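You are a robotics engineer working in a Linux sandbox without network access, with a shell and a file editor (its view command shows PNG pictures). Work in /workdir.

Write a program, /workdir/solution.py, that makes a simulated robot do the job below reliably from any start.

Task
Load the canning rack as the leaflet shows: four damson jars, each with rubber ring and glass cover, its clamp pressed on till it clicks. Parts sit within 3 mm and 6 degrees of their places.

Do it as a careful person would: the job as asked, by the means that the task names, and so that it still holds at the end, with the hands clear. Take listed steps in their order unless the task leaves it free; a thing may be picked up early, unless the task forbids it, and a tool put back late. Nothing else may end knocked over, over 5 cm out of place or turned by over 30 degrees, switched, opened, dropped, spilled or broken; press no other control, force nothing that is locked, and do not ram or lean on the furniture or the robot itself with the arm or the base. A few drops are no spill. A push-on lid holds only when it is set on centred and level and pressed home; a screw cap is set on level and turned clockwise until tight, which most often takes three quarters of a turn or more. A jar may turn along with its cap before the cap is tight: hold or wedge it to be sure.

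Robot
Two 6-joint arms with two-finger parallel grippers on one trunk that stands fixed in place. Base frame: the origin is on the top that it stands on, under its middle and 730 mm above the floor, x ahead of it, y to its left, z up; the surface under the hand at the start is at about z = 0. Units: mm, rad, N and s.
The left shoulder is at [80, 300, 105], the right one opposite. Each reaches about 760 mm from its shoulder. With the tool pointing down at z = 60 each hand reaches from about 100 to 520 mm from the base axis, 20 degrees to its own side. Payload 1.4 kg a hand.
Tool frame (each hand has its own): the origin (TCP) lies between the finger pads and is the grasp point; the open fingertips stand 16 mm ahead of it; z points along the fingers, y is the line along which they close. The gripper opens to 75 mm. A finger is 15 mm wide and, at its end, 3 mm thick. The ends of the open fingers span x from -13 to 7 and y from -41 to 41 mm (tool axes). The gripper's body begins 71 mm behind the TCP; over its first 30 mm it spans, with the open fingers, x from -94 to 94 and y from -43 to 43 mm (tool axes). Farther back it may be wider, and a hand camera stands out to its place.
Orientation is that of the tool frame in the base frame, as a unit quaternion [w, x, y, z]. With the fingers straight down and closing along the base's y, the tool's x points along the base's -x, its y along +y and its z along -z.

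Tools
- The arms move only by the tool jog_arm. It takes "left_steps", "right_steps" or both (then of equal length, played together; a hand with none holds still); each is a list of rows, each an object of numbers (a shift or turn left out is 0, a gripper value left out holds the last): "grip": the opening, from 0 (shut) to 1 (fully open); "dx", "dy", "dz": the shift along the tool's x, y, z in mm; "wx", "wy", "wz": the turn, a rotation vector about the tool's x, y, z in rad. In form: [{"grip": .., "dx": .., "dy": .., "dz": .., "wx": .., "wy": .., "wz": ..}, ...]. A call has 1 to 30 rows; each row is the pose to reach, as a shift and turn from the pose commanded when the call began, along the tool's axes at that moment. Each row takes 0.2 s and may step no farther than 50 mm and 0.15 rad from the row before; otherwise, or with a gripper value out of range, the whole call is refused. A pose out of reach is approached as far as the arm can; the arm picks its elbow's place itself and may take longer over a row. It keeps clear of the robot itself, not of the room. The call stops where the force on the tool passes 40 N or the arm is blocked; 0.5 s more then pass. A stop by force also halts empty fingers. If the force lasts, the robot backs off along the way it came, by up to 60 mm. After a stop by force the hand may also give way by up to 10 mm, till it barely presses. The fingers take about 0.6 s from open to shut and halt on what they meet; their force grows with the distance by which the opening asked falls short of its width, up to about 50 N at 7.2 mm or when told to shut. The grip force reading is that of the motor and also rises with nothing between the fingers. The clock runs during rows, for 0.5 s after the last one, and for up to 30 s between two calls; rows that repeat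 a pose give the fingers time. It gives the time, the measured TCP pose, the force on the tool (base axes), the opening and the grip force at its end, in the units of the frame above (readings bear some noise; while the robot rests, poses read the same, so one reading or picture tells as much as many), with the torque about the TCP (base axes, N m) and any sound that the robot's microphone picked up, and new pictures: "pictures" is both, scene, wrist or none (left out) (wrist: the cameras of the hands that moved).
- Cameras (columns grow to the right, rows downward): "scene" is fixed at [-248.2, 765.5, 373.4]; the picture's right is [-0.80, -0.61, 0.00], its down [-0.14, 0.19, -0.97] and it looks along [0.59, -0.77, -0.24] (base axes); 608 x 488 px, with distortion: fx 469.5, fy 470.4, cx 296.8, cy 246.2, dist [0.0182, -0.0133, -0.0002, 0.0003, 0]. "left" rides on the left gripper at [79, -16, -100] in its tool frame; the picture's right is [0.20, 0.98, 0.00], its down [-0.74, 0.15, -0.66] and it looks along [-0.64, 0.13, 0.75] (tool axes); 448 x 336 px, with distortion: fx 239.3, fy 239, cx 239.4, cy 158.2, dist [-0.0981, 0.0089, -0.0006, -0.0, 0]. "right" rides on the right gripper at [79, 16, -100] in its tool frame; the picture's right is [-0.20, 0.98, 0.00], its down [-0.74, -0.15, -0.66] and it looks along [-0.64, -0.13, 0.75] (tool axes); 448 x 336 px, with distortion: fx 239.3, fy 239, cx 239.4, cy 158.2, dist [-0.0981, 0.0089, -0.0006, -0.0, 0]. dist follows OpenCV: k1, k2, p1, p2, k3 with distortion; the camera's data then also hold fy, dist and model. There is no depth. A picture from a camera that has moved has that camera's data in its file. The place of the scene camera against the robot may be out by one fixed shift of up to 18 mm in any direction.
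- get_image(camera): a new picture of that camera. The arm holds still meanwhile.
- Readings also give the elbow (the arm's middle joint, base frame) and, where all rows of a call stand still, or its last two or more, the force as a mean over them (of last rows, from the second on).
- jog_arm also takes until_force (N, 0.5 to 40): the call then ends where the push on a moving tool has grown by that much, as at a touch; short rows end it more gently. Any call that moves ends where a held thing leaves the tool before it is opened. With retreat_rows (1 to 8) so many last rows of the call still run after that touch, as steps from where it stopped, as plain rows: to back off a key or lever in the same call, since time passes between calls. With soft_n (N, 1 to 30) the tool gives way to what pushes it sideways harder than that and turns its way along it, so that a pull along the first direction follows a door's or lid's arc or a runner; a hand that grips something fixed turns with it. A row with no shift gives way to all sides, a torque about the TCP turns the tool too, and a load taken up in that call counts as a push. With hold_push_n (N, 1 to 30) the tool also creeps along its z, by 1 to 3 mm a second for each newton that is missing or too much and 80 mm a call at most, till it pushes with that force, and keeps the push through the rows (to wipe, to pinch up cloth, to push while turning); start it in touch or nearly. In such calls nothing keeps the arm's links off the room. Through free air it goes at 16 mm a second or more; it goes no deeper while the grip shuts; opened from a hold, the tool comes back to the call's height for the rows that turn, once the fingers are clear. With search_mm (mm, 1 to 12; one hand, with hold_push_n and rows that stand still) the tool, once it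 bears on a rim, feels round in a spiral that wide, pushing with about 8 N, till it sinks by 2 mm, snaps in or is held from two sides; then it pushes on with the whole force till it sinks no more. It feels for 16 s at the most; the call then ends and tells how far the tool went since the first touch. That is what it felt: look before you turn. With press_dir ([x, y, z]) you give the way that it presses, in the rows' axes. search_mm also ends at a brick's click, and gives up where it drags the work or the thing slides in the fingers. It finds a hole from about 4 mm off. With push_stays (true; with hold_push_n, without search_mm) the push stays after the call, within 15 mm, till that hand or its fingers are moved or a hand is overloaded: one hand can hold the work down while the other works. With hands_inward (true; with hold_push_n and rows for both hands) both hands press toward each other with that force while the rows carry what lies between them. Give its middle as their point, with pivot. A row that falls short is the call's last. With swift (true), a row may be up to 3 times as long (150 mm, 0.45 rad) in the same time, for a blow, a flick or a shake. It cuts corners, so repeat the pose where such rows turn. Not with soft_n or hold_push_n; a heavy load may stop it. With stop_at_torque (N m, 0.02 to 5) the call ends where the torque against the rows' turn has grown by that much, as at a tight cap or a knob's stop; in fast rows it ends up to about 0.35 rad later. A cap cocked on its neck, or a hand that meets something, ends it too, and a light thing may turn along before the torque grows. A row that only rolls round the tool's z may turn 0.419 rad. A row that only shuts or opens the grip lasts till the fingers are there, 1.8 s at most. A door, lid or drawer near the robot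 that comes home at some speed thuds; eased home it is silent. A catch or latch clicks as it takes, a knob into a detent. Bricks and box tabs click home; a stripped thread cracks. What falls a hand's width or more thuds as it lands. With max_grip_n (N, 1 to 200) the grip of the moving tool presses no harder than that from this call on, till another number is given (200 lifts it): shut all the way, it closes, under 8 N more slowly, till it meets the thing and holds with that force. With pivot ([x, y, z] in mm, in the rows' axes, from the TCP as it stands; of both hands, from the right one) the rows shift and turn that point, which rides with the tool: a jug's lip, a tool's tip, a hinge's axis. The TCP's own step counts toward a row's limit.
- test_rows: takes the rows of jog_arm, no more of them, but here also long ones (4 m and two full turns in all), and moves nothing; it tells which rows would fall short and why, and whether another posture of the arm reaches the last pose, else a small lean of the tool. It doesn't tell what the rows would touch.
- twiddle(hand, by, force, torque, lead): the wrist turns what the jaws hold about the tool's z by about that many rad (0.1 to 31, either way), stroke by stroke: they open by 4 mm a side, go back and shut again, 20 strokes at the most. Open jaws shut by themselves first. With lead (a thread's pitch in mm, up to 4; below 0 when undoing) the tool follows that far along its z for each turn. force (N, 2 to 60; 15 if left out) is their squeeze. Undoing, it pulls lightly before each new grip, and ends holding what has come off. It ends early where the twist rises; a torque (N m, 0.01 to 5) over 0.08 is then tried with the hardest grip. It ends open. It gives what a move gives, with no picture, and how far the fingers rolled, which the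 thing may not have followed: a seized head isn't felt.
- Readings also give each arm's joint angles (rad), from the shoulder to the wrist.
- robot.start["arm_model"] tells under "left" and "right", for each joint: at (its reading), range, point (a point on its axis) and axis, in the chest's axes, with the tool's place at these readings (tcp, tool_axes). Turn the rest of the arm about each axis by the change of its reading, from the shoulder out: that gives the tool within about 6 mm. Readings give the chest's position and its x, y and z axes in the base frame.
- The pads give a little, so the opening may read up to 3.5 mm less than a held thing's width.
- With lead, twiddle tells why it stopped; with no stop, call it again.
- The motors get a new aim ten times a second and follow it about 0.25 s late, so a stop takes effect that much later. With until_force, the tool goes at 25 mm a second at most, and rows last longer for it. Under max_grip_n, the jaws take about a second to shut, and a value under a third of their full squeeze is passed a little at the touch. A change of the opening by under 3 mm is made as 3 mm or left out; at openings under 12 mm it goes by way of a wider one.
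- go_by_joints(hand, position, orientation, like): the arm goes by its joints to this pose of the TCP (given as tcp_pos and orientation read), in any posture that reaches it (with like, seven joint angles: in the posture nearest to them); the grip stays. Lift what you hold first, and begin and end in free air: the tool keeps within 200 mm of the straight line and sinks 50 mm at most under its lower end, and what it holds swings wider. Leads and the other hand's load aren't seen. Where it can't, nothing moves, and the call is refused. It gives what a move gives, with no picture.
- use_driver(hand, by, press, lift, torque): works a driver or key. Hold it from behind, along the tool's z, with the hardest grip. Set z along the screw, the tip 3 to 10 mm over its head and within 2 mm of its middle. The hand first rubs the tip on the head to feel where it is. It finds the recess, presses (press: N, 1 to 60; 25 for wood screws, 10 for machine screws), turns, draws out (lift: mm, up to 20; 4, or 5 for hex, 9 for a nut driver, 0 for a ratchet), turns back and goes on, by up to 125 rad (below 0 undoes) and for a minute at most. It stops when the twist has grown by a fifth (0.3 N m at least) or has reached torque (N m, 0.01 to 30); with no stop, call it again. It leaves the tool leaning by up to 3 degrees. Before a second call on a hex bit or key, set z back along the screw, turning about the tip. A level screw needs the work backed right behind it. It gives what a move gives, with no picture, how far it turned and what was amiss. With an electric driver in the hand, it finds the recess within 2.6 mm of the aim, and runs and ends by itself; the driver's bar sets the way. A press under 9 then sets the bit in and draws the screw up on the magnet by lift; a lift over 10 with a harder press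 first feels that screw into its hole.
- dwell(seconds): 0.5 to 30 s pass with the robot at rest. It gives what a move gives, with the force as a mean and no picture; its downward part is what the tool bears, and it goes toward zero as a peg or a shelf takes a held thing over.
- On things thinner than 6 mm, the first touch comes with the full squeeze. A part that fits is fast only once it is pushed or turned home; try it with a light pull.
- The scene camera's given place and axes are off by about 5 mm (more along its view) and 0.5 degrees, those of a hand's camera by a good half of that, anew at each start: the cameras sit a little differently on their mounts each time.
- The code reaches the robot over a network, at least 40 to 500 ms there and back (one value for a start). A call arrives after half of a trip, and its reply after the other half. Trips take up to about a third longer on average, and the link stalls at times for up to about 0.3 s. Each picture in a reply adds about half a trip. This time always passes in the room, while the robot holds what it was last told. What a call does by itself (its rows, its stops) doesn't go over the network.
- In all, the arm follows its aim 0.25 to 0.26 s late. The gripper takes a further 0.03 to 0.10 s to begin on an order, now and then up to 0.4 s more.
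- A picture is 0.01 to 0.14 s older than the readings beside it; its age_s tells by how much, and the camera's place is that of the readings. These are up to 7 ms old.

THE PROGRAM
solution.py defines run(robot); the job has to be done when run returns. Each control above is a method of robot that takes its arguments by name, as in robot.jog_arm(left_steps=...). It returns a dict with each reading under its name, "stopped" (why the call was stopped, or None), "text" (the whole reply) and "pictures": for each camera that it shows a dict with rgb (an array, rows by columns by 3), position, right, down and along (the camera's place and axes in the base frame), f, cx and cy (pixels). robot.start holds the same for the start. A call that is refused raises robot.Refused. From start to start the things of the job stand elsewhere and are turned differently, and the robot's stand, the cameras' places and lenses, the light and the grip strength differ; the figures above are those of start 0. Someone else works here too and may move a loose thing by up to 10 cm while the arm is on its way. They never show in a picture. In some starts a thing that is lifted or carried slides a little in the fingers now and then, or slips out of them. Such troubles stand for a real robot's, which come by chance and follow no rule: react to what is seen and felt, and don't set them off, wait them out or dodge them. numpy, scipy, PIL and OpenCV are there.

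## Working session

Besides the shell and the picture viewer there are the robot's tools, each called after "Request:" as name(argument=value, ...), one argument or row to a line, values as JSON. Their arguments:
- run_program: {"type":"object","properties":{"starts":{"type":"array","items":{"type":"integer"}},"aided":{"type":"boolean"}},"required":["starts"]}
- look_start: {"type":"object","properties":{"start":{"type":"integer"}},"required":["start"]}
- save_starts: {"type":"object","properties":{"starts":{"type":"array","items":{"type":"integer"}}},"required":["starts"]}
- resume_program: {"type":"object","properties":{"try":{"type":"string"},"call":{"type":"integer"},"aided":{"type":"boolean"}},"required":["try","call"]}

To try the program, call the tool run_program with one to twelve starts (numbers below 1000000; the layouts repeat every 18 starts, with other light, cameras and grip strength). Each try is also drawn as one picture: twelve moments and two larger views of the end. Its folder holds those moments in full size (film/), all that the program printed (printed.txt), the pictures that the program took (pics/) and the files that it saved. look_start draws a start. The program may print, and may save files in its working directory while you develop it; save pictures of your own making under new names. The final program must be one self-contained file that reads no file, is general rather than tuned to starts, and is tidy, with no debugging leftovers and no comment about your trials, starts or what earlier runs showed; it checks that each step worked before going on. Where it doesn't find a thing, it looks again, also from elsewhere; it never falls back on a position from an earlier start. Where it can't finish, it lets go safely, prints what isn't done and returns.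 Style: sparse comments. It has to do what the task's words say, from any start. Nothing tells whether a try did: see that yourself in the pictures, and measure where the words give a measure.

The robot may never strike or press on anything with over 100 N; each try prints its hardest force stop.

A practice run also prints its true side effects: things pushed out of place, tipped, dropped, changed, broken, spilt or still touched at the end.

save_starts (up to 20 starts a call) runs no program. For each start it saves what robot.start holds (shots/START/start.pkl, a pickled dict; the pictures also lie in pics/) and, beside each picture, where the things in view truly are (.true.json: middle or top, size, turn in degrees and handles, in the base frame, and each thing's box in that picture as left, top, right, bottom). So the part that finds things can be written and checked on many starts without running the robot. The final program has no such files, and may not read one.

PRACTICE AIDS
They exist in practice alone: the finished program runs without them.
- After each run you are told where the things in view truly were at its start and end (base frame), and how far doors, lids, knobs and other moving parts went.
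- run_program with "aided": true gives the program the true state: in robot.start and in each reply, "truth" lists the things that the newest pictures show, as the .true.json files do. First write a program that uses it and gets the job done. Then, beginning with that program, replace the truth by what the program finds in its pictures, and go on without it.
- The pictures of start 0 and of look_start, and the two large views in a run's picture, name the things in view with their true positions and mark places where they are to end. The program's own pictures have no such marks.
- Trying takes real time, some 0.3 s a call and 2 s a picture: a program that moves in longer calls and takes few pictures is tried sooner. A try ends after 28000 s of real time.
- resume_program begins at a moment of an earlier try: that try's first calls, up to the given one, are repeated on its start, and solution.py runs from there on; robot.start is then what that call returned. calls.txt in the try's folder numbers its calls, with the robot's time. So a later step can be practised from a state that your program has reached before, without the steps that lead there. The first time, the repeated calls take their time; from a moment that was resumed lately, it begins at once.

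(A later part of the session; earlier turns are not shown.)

View /workdir/v/a.png

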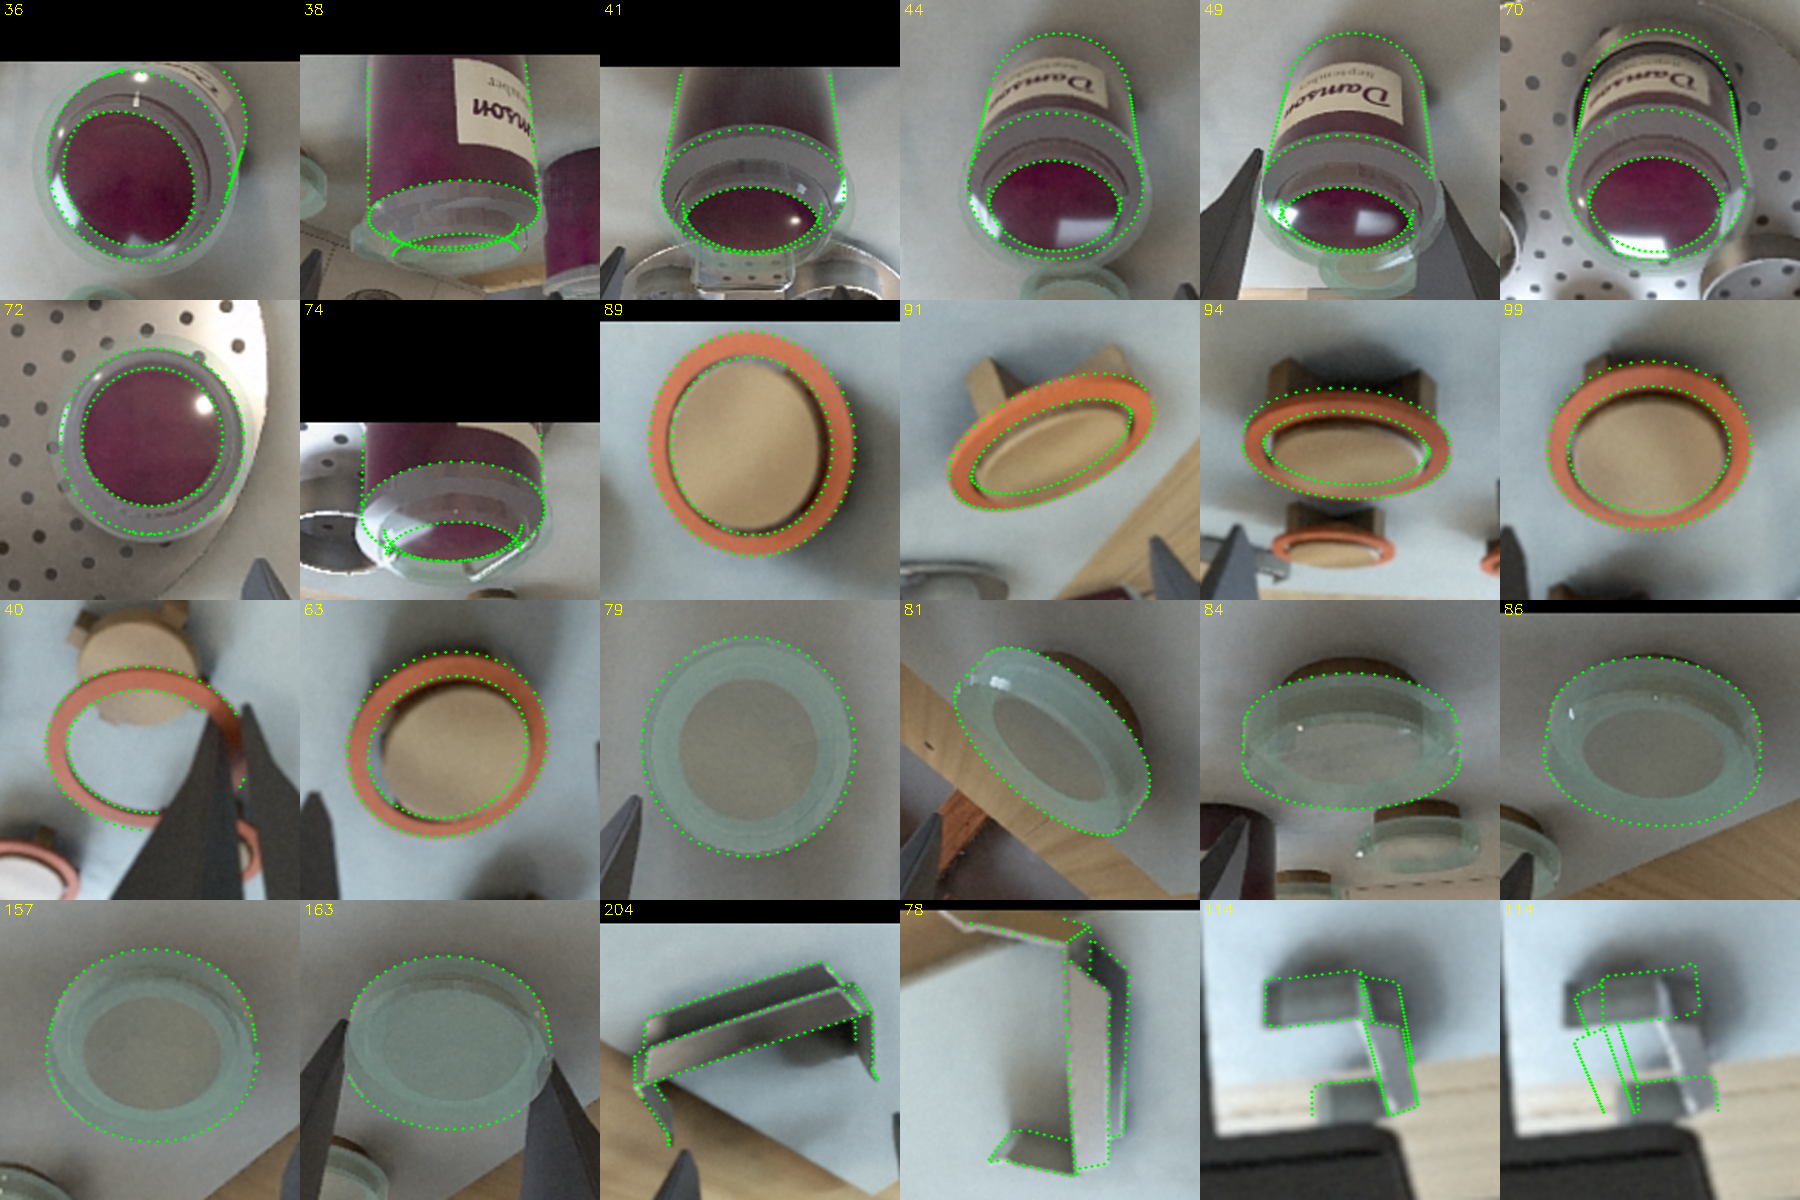

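```bash
cd /workdir && ls && ls src dev runs && wc -l src/*.py && cat src/a_kin.py
```

```text
__pycache__
dev
pics
runs
shots
solution.py
src
start0
v
dev:
aid.py
base0.py
build.sh
cal0.py
cal1.py
cal2.py
dv.py
e1.py
e10.py
e11.py
e12.py
e13.py
e14.py
e2.py
e3.py
e4.py
e5.py
e6.py
e7.py
e8.py
e9.py
fing.py
lib.py
mont.py
o.sh
plot.py
prof.py
rack0.py
rec.py
st.py
state.sh
t.py

runs:
002_start1
003_start1
004_start1
004_start19
005_start0
005_start1
005_start19
005_start2
006_start1
007_start1
008_start3
009_start2
010_start2
011_start13
011_start3
011_start4
011_start9
012_start2
013_start2
014_start2
014_start4
015_start2
016_start2
017_start2
018_start2

src:
a_kin.py
b_arm.py
c_view.py
d_rack.py
e_room.py
f_things.py
g_bench.py
  177 src/a_kin.py
  191 src/b_arm.py
  194 src/c_view.py
  132 src/d_rack.py
  103 src/e_room.py
  102 src/f_things.py
  123 src/g_bench.py
 1022 total
"""Loads the canning rack: four jars, then their rings, covers and clamps."""
import re
from copy import copy
from itertools import combinations, product

import cv2
import numpy as np
from scipy import ndimage
from scipy.optimize import least_squares
from scipy.spatial.transform import Rotation

UP = np.array([0., 0., 1.])
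DOWN = np.diag([-1., 1., -1.])


class Trouble(Exception):
    """A step did not work out."""


# ---------------------------------------------------------------- geometry

def norm(v):
    return np.linalg.norm(v, axis=-1)


def unit(v):
    v = np.asarray(v, float)
    return v / np.maximum(norm(v), 1e-9)[..., None]


def turn(vec):
    vec = np.asarray(vec, float)
    return Rotation.from_rotvec(vec.reshape(-1, 3)).as_matrix().reshape(vec.shape + (3,))


def turn_vec(R):
    return Rotation.from_matrix(R.reshape(-1, 3, 3)).as_rotvec().reshape(R.shape[:-1])


def about(axis, angle):
    angle = np.asarray(angle, float)
    i, j = (axis + 1) % 3, (axis + 2) % 3
    R = np.zeros(angle.shape + (3, 3))
    R[..., axis, axis] = 1
    R[..., i, i] = R[..., j, j] = np.cos(angle)
    R[..., j, i] = np.sin(angle)
    R[..., i, j] = -R[..., j, i]
    return R


def frame(p=(0, 0, 0), R=np.eye(3)):
    p, R = np.asarray(p, float), np.asarray(R, float)
    T = np.zeros(np.broadcast_shapes(p.shape[:-1], R.shape[:-2]) + (4, 4))
    T[..., :3, :3], T[..., :3, 3], T[..., 3, 3] = R, p, 1
    return T


def pos(T):
    return T[..., :3, 3]


def rot(T):
    return T[..., :3, :3]


def inv(T):
    R = rot(T).swapaxes(-1, -2)
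    return frame(-(R @ pos(T)[..., None])[..., 0], R)


def apply(T, points):
    """Points (n, 3) carried by one frame or a stack of frames."""
    return np.asarray(points, float) @ rot(T).swapaxes(-1, -2) + pos(T)[..., None, :]


def shifted(T, by):
    return frame(pos(T) + by, rot(T))


def blend(A, B, u):
    u = np.asarray(u, float)[..., None]
    return frame(pos(A) + u * (pos(B) - pos(A)), turn(u * turn_vec(rot(B) @ rot(A).T)) @ rot(A))


def angle_between(a, b):
    return np.degrees(np.arccos(np.clip(np.sum(unit(a) * unit(b), -1), -1, 1)))


def aligning(a, b):
    """The smallest rotation that takes direction a to direction b."""
    return turn(unit(np.cross(a, b)) * np.radians(angle_between(a, b))[..., None])


def wrap(angle, period=2 * np.pi):
    return (angle + period / 2) % period - period / 2


def circle(radius, z=0., n=48):
    t = np.arange(n) * 2 * np.pi / n
    return np.c_[radius * np.cos(t), radius * np.sin(t), np.full(n, float(z))]


def tool_axes(yaw, pitch=0., roll=0.):
    """Fingers leaning by pitch towards the heading yaw, then rolled (degrees)."""
    return about(2, np.radians(yaw)) @ about(1, -np.radians(pitch)) @ DOWN @ about(2, np.radians(roll))


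# -------------------------------------------------------------- kinematics
# Six right-handed joint angles, all zero with the upper arm up and the tool down.

UPPER_ARM = np.array([0., 0., 264.])
FOREARM = np.array([245., 0., 60.])
WRIST = np.array([0., 0., -74.])
HAND = np.array([-44., 0., -166.3])
JOINT_LOW = np.array([-2.45, -1.45, -1.48, -3.0, -1.46, -2.0])
JOINT_HIGH = np.array([2.45, 1.95, 1.42, -.075, 1.46, 2.0])


def links(base, a):
    """Places of shoulder, elbow, wrist pitch joint and wrist centre, and the tool's frame."""
    R = rot(base) @ about(2, a[..., 0])
    shoulder = pos(base) + 20 * R[..., 0]
    elbow = shoulder + R @ about(1, a[..., 1]) @ UPPER_ARM
    pitch = elbow + R @ about(1, a[..., 1] + a[..., 2]) @ FOREARM
    R = R @ about(1, a[..., 1] + a[..., 2] + a[..., 3])
    centre = pitch + R @ WRIST
    ahead = R[..., 0]
    R = R @ about(0, a[..., 4]) @ about(2, a[..., 5])
    return shoulder, elbow, pitch, centre, ahead, frame(centre + R @ HAND, R @ DOWN)


def forward(base, a):
    return links(base, a)[-1]


def inverse(base, T):
    """Joint angles for tool frames; NaN where they are out of reach."""
    T = inv(base) @ T
    M = rot(T) @ DOWN
    w = pos(T) - M @ HAND
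    swing = np.arctan2(w[..., 1], w[..., 0])
    N = about(2, -swing) @ M
    pitch = np.arctan2(N[..., 0, 2], N[..., 2, 2])
    x = norm(w[..., :2]) - 20 - WRIST[2] * np.sin(pitch)
    z = w[..., 2] - WRIST[2] * np.cos(pitch)
    upper, fore, d = norm(UPPER_ARM), norm(FOREARM), np.hypot(x, z)
    with np.errstate(invalid='ignore'):
        lean = np.arctan2(x, z) - np.arccos((upper ** 2 + d ** 2 - fore ** 2) / (2 * upper * d))
    dip = np.arctan2(FOREARM[2], FOREARM[0]) - np.arctan2(z - upper * np.cos(lean), x - upper * np.sin(lean))
    return np.stack([swing, lean, dip - lean, pitch - dip, -np.arcsin(np.clip(N[..., 1, 2], -1, 1)),
                     np.arctan2(N[..., 1, 0], N[..., 1, 1])], -1)


def joint_lines(base, a):
    shoulder, elbow, pitch, centre, ahead, T = links(base, a)
    side = (rot(base) @ about(2, a[..., 0]))[..., 1]
    zero = np.zeros_like(side)
    return (np.stack([zero + pos(base), shoulder, elbow, pitch, centre, centre], -2),
            np.stack([zero + base[:3, 2], side, side, side, ahead, -rot(T)[..., 2]], -2), T)


def jacobian(base, a, point):
    points, axes, _ = joint_lines(base, a)
    return np.cross(axes, point - points).T


def gravity_torque(base, a, load=0.):
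    """Rough weight torque on each joint (N m), with a load in kg."""
    points, axes, T = joint_lines(base, a)
    p = [points[..., i, :] for i in range(6)]
    masses = [(1, 1.47, (p[1] + p[2]) / 2), (2, .98, (p[2] + p[3]) / 2), (3, .47, .3 * p[3] + .7 * p[4]),
              (4, .4, p[4] + rot(T) @ [0, 0, 20.]), (5, .7, p[4] + rot(T) @ [-10, 0, 80.]), (5, load, pos(T))]
    total = 0
    for last, mass, at in masses:
        arm = np.cross(at[..., None, :] - points, [0, 0, -9.81e-3 * mass])
        total = total + np.sum(arm * axes, -1) * (np.arange(6) <= last)
    return total
```

```bash
cd /workdir && cat src/b_arm.py src/c_view.py
```

```text
# ------------------------------------------------------------------- an arm

FRICTION_LAG = np.radians([.3, .95, .85, .9, .7, .75])
GEAR_PLAY = np.radians([.17, 0, 0, .06, .1, .13])
SAG = np.radians([0, .03, .01, .3, .6, 3.])
SERVO_STIFFNESS = np.array([80., 80., 80., 10., 10., 10.])
OPENING = 75.


class Arm:
    """One arm. Poses and angles here are the true ones, as far as the calibration tells."""

    def __init__(self, robot, side):
        self.robot, self.side = robot, side
        self.sign = 1 if side == 'left' else -1
        self.base = self.nominal_base = frame([60., 300. * self.sign, 105.])
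        self.offsets = np.zeros(6)
        s = self.sign
        axes = np.array([[.204 * s, .979, 0], [-.739, .154 * s, -.656], [-.643, .133 * s, .754]]).T
        self.nominal_mount = frame([78.8, -16.3 * s, -100.2], Rotation.from_matrix(axes).as_matrix())
        self.mount = self.nominal_mount
        self.load = 0.
        self.play = np.zeros(6)
        self.read = None
        self.sounds, self.stop = '', None
        self.take(robot.start)
        self.first = self.read.copy()
        self.command = self.read.copy()
        self.doubt = 1.

    def take(self, reply):
        key = self.side + '_'
        q, s = reply[key + 'joint angles'], self.sign
        a = np.array([-s * q[0], q[1], q[3] - np.pi / 2, q[4] - np.pi / 2, s * (q[5] - np.pi / 2), s * q[6]])
        p = pos(forward(self.nominal_base, a))
        J = jacobian(self.nominal_base, a, p)
        a += J.T @ np.linalg.solve(J @ J.T + 300. ** 2 * np.eye(3), reply[key + 'tcp_pos'] - p)
        if self.read is not None:
            self.play = np.clip(self.play - (a - self.read), -GEAR_PLAY, GEAR_PLAY)
        self.read = a
        self.gap = reply[key + 'finger_gap']
        self.force = np.array(reply[key + 'force'], float)
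        self.sounds += ' '.join(re.findall(r'.*(?:sound|heard|click|thud).*', reply['text']))

    def bend(self, a):
        return SAG * gravity_torque(self.base, a, self.load)

    @property
    def uncorrected(self):
        return self.read + self.play + self.bend(self.read)

    @property
    def angles(self):
        return self.uncorrected + self.offsets

    @property
    def pose(self):
        return forward(self.base, self.angles)

    def to_read(self, a):
        return a - self.offsets - self.bend(a - self.offsets)

    def room(self, a):
        """How far (rad) the nearest joint is from its end; negative out of range."""
        r = a - self.offsets
        return np.nan_to_num(np.minimum(r - JOINT_LOW, JOINT_HIGH - r).min(-1), nan=-1.)

    def solve(self, T):
        return inverse(self.base, T)

    def line(self, start, goal):
        n = 2 + int(max(norm(pos(goal) - pos(start)) / 6, norm(turn_vec(rot(goal) @ rot(start).T)) / .04))
        return self.solve(blend(start, goal, np.linspace(0, 1, n)))

    def send(self, commands, grip=None, **options):
        """Play joint commands as rows; tells whether all of them ran."""
        commands = np.clip(np.atleast_2d(commands), JOINT_LOW - .03, JOINT_HIGH + .03)
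        chain = [self.command]
        for c in commands:
            step = inv(forward(self.base, chain[-1])) @ forward(self.base, c)
            n = 1 + int(max(norm(pos(step)) / 46, norm(turn_vec(rot(step))) / .14))
            chain += list(np.linspace(chain[-1], c, n + 1)[1:])
        for first in range(1, len(chain), 30):
            part = np.array(chain[first:first + 30])
            steps = inv(forward(self.base, self.command)) @ forward(self.base, part)
            rows = [dict(zip(('dx', 'dy', 'dz', 'wx', 'wy', 'wz'), row))
                    for row in np.c_[pos(steps), turn_vec(rot(steps))].tolist()]
            if grip is not None:
                rows[0]['grip'] = float(np.clip(grip / OPENING, 0, 1))
            reply = self.robot.jog_arm(**{self.side + '_steps': rows}, **options)
            self.take(reply)
            self.stop = reply['stopped']
            if self.stop or 'out of reach' in reply['text']:
                way = np.linspace(np.r_[[self.command], part[:-1]], part, 12).reshape(-1, 6)
                here = pos(forward(self.base, self.read))
                self.command = way[np.argmin(norm(pos(forward(self.base, way)) - here))]
                if not self.stop or 'the measured one' in self.stop or norm(pos(forward(self.base, self.command)) - here) > 20:
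                    self.command = self.read.copy()
                self.doubt = 1.
                return False
            self.command = part[-1]
        return True

    def drive(self, targets, hold=1, touching=False, **options):
        """Follow joint readings, leading each joint by its friction."""
        at, lead, run = self.read.copy(), np.zeros(6), np.zeros(6)
        start, commands = at.copy(), []
        for target in targets:
            move = target - at
            going = np.abs(move) > 1e-3
            run = np.where(going, np.where(move * run > 0, run, 0) + move, run)
            lead = np.where(going, np.sign(move), lead)
            at = np.where(going, target, at)
            commands.append(at + lead * FRICTION_LAG)
        done = self.send(commands + commands[-1:] * hold, **options)
        if done and not touching:
            miss = self.read - at
            sliding = (np.abs(run) > .015) | ((lead != 0) & (np.abs(self.read - start) > .002) & (miss * lead > 0))
            stuck = (lead != 0) & (miss * lead < 0)
            self.command = self.command + np.where(sliding | stuck, max(self.doubt, .6) * miss, 0)
            self.doubt *= .7
        return done

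    def follow(self, path, speed=35., **options):
        """Along true joint angles, easing in and out; speed in mm a row."""
        path = np.r_[[self.angles], path]
        T = forward(self.base, path)
        spin = norm(turn_vec(rot(T[1:]) @ rot(T[:-1]).swapaxes(-1, -2)))
        swing = np.abs(np.diff(path, axis=0)).max(1)
        along = np.r_[0, np.cumsum(np.maximum(norm(np.diff(pos(T), axis=0)), 280 * np.maximum(spin, swing)) + 1e-6)]
        n = int(along[-1] / speed) + 1
        weights = np.r_[.5, np.ones(n - 1), .5, .2] if n > 1 else np.array([.7, .3])
        marks = np.cumsum(weights) / weights.sum() * along[-1]
        targets = np.stack([np.interp(marks, along, path[:, j]) for j in range(6)], 1)
        targets = self.to_read(targets)
        targets[-1] += GEAR_PLAY * np.sign(targets[-1] - targets[max(len(targets) - 3, 0)])
        return self.drive(targets, **options)

    def straight(self, goal, speed=20., **options):
        path = self.line(self.pose, goal)[1:]
        if np.any(self.room(path) < -.06):
            raise Trouble('out of reach')
        return self.follow(path, speed, **options)

    def settle(self, goal, point=(0, 0, 0), across=.8, height=1.5, tilt=1.2, tries=9):
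        """Nudge the joints until a point of the tool is where the goal has it."""
        target = apply(goal, [point])[0]
        whole = self.solve(goal)
        for k in range(tries):
            T = self.pose
            error = target - apply(T, [point])[0]
            off = np.degrees(norm(turn_vec(rot(goal) @ rot(T).T)))
            if norm(error[:2]) < across and abs(error[2]) < height and off < tilt + .15 * k:
                return True
            if (off > tilt + .15 * k or norm(error) > 6) and not np.isnan(whole).any():
                move = whole - self.angles
                move *= np.abs(move) > np.radians([.12, .15, .2, .3, .3, .4])
            else:
                J = jacobian(self.base, self.angles, target)
                move, best = None, np.inf
                scale = np.array([1, 1, across / height])
                for n in (1, 2, 3):
                    for joints in map(list, combinations(range(5), n)):
                        d = np.linalg.lstsq(J[:, joints] * scale[:, None], error * scale, rcond=None)[0]
                        jitter = .003 * norm(J[:, joints].T * scale)
                        cost = (norm((J[:, joints] @ d - error) * scale) ** 2 + jitter @ jitter
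                                + 3000 * np.sum((d - np.nan_to_num(whole - self.angles)[joints]) ** 2)
                                - 3000 * np.sum(np.nan_to_num(whole - self.angles)[joints] ** 2))
                        if cost < best:
                            move, best = np.zeros(6), cost
                            move[joints] = d
            self.nudge(move)
        return False

    def nudge(self, move, **options):
        slack = np.where(np.abs(move) > 1e-3, self.play + GEAR_PLAY * np.sign(move), 0)
        return self.drive([self.read + move + slack], **options)

    def grip(self, gap, squeeze=200):
        reply = self.robot.jog_arm(**{self.side + '_steps': [{'grip': float(np.clip(gap / OPENING, 0, 1))}] * 3},
                                   max_grip_n=squeeze)
        self.take(reply)
        return self.gap

    def look(self):
        reply = self.robot.get_image(camera=self.side)
        if self.side + '_joint angles' in reply:
            self.take(reply)
        return View(reply['pictures'][self.side], self)


# ----------------------------------------------------------------- pictures

# Finger points: (tool x, distance outwards from the pad, tool z).
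FINGER_SECTIONS = np.array([[[6.3, 0, 15.5], [6.3, 2.5, 15.5], [-6.5, 0, 15.5], [-6.5, 2.5, 15.5]],
                            [[6.3, 1, -12], [6.3, 7.3, -12], [-33, 1, -12], [-33, 4, -12]],
                            [[6.3, 3, -62], [6.3, 28.5, -62], [-78, 3, -62], [-60, 24, -62]]])
FINGER_OUTLINES = {-1: [[-52.3, 2.5, -36], [-7.2, -.15, 14], [5.6, .26, 15.15], [6.2, 2.5, 15.3], [6.3, 7.3, -12],
                        [5.9, 25.1, -53.8], [6.1, 25, -62]],
                   1: [[5.5, 23.6, -68], [6.1, 23, -50.9], [6.6, 21.6, -47], [6.4, 7.1, -12], [6.3, 2.35, 15.2],
                       [5.3, .07, 15.4], [-6.8, .06, 14.55], [-54.9, 4, -34]]}


def finger_points(points, side, gap):
    return (np.asarray(points, float) + [0, gap / 2, 0]) * [1, side, 1]


class View:
    """A hand camera's picture with the camera's frame."""

    def __init__(self, picture, arm):
        self.rgb = np.asarray(picture['rgb'])
        self.K = np.array([[picture['f'], 0, picture['cx']],
                           [0, picture.get('fy', picture['f']), picture['cy']], [0, 0, 1.]])
        self.dist = np.array(picture.get('dist', np.zeros(5)), float)
        self.arm, self.gap, self.uncorrected = arm, arm.gap, arm.uncorrected
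        self.update()

    @property
    def log(self):
        return np.log(self.rgb.astype(np.float32) + 16)

    def update(self):
        self.tool = forward(self.arm.base, self.uncorrected + self.arm.offsets)
        self.camera = self.tool @ self.arm.mount
        self.free = np.zeros(self.rgb.shape[:2], np.uint8)
        self.free[3:246, 3:-3] = 1
        for side, k in product((-1, 1), (0, 1)):
            corners = finger_points(FINGER_SECTIONS[k:k + 2].reshape(-1, 3), side, self.gap)
            fine = np.linspace(corners[:, None], corners[None], 5).reshape(-1, 3)
            hull = cv2.convexHull(np.round(self.project(fine, self.arm.mount)).astype(np.int32))
            cv2.fillConvexPoly(self.free, hull, 0)
        self.free = cv2.erode(self.free, np.ones((3, 3), np.uint8))

    def project(self, points, camera=None):
        camera = self.camera if camera is None else camera
        X = (np.asarray(points, float) - pos(camera)) @ rot(camera)
        z = np.maximum(X[..., 2], 1e-3)
        x, y = X[..., 0] / z, X[..., 1] / z
        r = np.minimum(x * x + y * y, 3)
        k1, k2, p1, p2, k3 = self.dist
        g = 1 + r * (k1 + r * (k2 + r * k3))
        return np.stack([(x * g + 2 * p1 * x * y + p2 * (r + 2 * x * x)) * self.K[0, 0] + self.K[0, 2],
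                         (y * g + p1 * (r + 2 * y * y) + 2 * p2 * x * y) * self.K[1, 1] + self.K[1, 2]], -1)

    def rays(self, uv):
        uv = np.asarray(uv, float)
        flat = cv2.undistortPointsIter(uv.reshape(-1, 1, 2), self.K, self.dist, None, None, (3, 20, 1e-9))
        rays = np.c_[flat.reshape(-1, 2), np.ones(len(flat))] @ rot(self.camera).T
        return rays.reshape(uv.shape[:-1] + (3,))

    def on_level(self, uv, z):
        d = self.rays(uv)
        return pos(self.camera) + d * ((z - self.camera[2, 3]) / np.minimum(d[..., 2], -1e-3))[..., None]

    def open_at(self, uv):
        """Whether pixels show the room rather than the hand."""
        return sample(self.free, uv) > 0


def sample(image, uv):
    flat = np.clip(uv, -9, 9999).reshape(-1, 2).astype(np.float32)
    n = len(flat)
    flat = np.r_[flat, np.zeros((-n % 512 if n else 512, 2), np.float32)].reshape(-1, 512, 2)
    out = cv2.remap(image, flat, None, cv2.INTER_LINEAR, borderMode=cv2.BORDER_REPLICATE)
    return out.reshape((-1,) + image.shape[2:])[:n].reshape(uv.shape[:-1] + image.shape[2:])


# An outline is an array of rows: point, tangent and the colour step expected on crossing it
# from the tangent's right to its left in the picture (zero for a step of any kind).

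ANY_STEP = np.zeros(3)
BRIGHTER = np.ones(3) / 3


def along_lines(corners, step=ANY_STEP, spacing=2.5):
    rows = []
    for a, b in zip(np.asarray(corners, float), np.asarray(corners, float)[1:]):
        n = max(int(norm(b - a) / spacing), 2)
        u = (np.arange(n)[:, None] + .7) / (n + .4)
        rows.append(np.c_[a + u * (b - a), np.tile(np.r_[unit(b - a), step], (n, 1))])
    return np.concatenate(rows)


def along_circle(radius, z, step=ANY_STEP, n=64):
    p = circle(radius, z, n)
    return np.c_[p, unit(np.cross(UP, p)), np.tile(step, (n, 1))]


def place_outline(view, outline, T):
    """Pixels and unit normals of an outline."""
    uv = view.project(apply(T, outline[:, :3]))
    t = unit(view.project(apply(T, outline[:, :3] + .2 * outline[:, 3:6])) - uv)
    return uv, np.stack([t[..., 1], -t[..., 0]], -1)


def step_strength(change, expected):
    grey = change.mean(-1)
    size = np.sqrt(grey ** 2 + 3 * np.sum((change - grey[..., None]) ** 2, -1))
    return np.where(np.any(expected != 0, -1), np.sum(change * expected, -1), size)


def edge_score(view, outline, frames, blur=1., cap=.06):
    """Mean support, 0 to 1, that the picture gives an outline at each of many frames."""
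    smooth = cv2.GaussianBlur(view.log, (0, 0), blur)
    gy, gx = np.gradient(smooth, axis=(0, 1))
    scores = []
    for part in np.array_split(frames, 1 + len(frames) * len(outline) // 200000):
        uv, n = place_outline(view, outline, part)
        x, y = sample(gx, uv), sample(gy, uv)
        across = step_strength(x * n[..., :1] + y * n[..., 1:], outline[:, 6:])
        along = step_strength(x * n[..., 1:] - y * n[..., :1], ANY_STEP)
        seen = view.open_at(uv)
        scores.append((np.tanh((across - .7 * along) * blur / cap) * seen).sum(-1)
                      / np.maximum(seen.sum(-1), .5 * len(outline)))
    return np.concatenate(scores)


def nearest_edges(smooth, uv, normals, expected, reach):
    t = np.arange(-reach - 1, reach + 1.01, .5)
    profile = sample(smooth, uv[:, None] + normals[:, None] * t[:, None])
    g = step_strength(profile[:, 2:] - profile[:, :-2], expected[:, None])
    a, b, c, t = g[:, :-2], g[:, 1:-1], g[:, 2:], t[2:-2]
    merit = np.where((b >= a) & (b >= c) & (b > 0), np.tanh(b / .08) * np.exp(-.6 * (t / reach) ** 2), 0)
    rows, k = np.arange(len(uv)), merit.argmax(1)
    a, b, c = a[rows, k], b[rows, k], c[rows, k]
    offset = t[k] + .5 * np.clip((a - c) / (2 * (a - 2 * b + c) - 1e-9), -1, 1)
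    return offset, np.where(merit[rows, k] > 0, np.tanh((b / .025) ** 2), 0)


def moved(T, x, pivot):
    """T shifted by x[:3] and turned by x[3:] (degrees) about the pivot."""
    R = turn(np.radians(x[..., 3:]))
    return frame(pivot + x[..., :3] + R @ (pos(T) - pivot), R @ rot(T))


def fit_outline(views, outline_of, start, spread, reaches=(5, 3, 2, 1.5), pivot=None, guess=None):
    """Move a frame until its outline lies on the edges in the views.

    spread is a 6 x k matrix whose columns are the expected ways (mm, degrees) off from start.
    Returns the frame and the share of the outline that found an edge."""
    pivot = pos(start) if pivot is None else pivot
    spread = np.diag(spread) if np.ndim(spread) == 1 else spread
    smooth = [cv2.GaussianBlur(view.log, (0, 0), .7) for view in views]
    k = spread.shape[1]
    x = np.zeros(k) if guess is None else np.linalg.lstsq(spread, guess, rcond=None)[0]
    share = 0.
    for reach in reaches:
        frames = moved(start, np.r_[[x], x + .01 * np.eye(k)] @ spread.T, pivot)
        slopes, offsets, weights, total = [], [], [], 0
        for view, image in zip(views, smooth):
            outline = outline_of(view, frames[0])
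            total += len(outline)
            uv, n = place_outline(view, outline, frames)
            seen = view.open_at(uv[0])
            offset, weight = nearest_edges(image, uv[0, seen], n[0, seen], outline[seen, 6:], reach)
            slopes.append(np.sum((uv[1:] - uv[0]) * n[0], -1).T[seen] / .01)
            offsets.append(offset)
            weights.append(weight)
        J, offset, weight = map(np.concatenate, (slopes, offsets, weights))
        d = np.zeros(k)
        for scale in np.array([1, .6, .4, .3, .3]) * reach:
            w = weight / (1 + ((J @ d - offset) / scale) ** 2) ** 2
            d = np.linalg.solve(J.T @ (J * w[:, None]) + np.eye(k), J.T @ (w * offset) - x)
        x = x + d
        share = np.sum(weight / (1 + ((J @ d - offset) / .8) ** 4)) / max(len(offset), .4 * total, 1)
    return moved(start, spread @ x, pivot), share


def find_mount(views):
    """The camera's place on the hand, from the open fingers in several pictures."""
    view = copy(views[0])
    arm = view.arm
    view.rgb = np.mean([v.rgb for v in views], 0)
    view.camera, view.free = arm.nominal_mount, np.ones_like(view.free)
    outline = np.concatenate([along_lines(finger_points(corners, side * arm.sign, view.gap), -arm.sign * BRIGHTER)
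                              for side, corners in FINGER_OUTLINES.items()])
    steps = np.arange(-8, 8.1)
    shifts = np.array(list(product(steps, steps, steps[::2]))) @ rot(view.camera).T
    best = shifts[edge_score(view, outline, frame(shifts), 1.5, .15).argmax()]
    T, share = fit_outline([view], lambda *_: outline, frame(), [3, 3, 3, .25, .25, .25], (4, 3, 2, 2),
                           pos(view.camera), np.r_[best, 0, 0, 0])
    return inv(T) @ arm.nominal_mount, share
```

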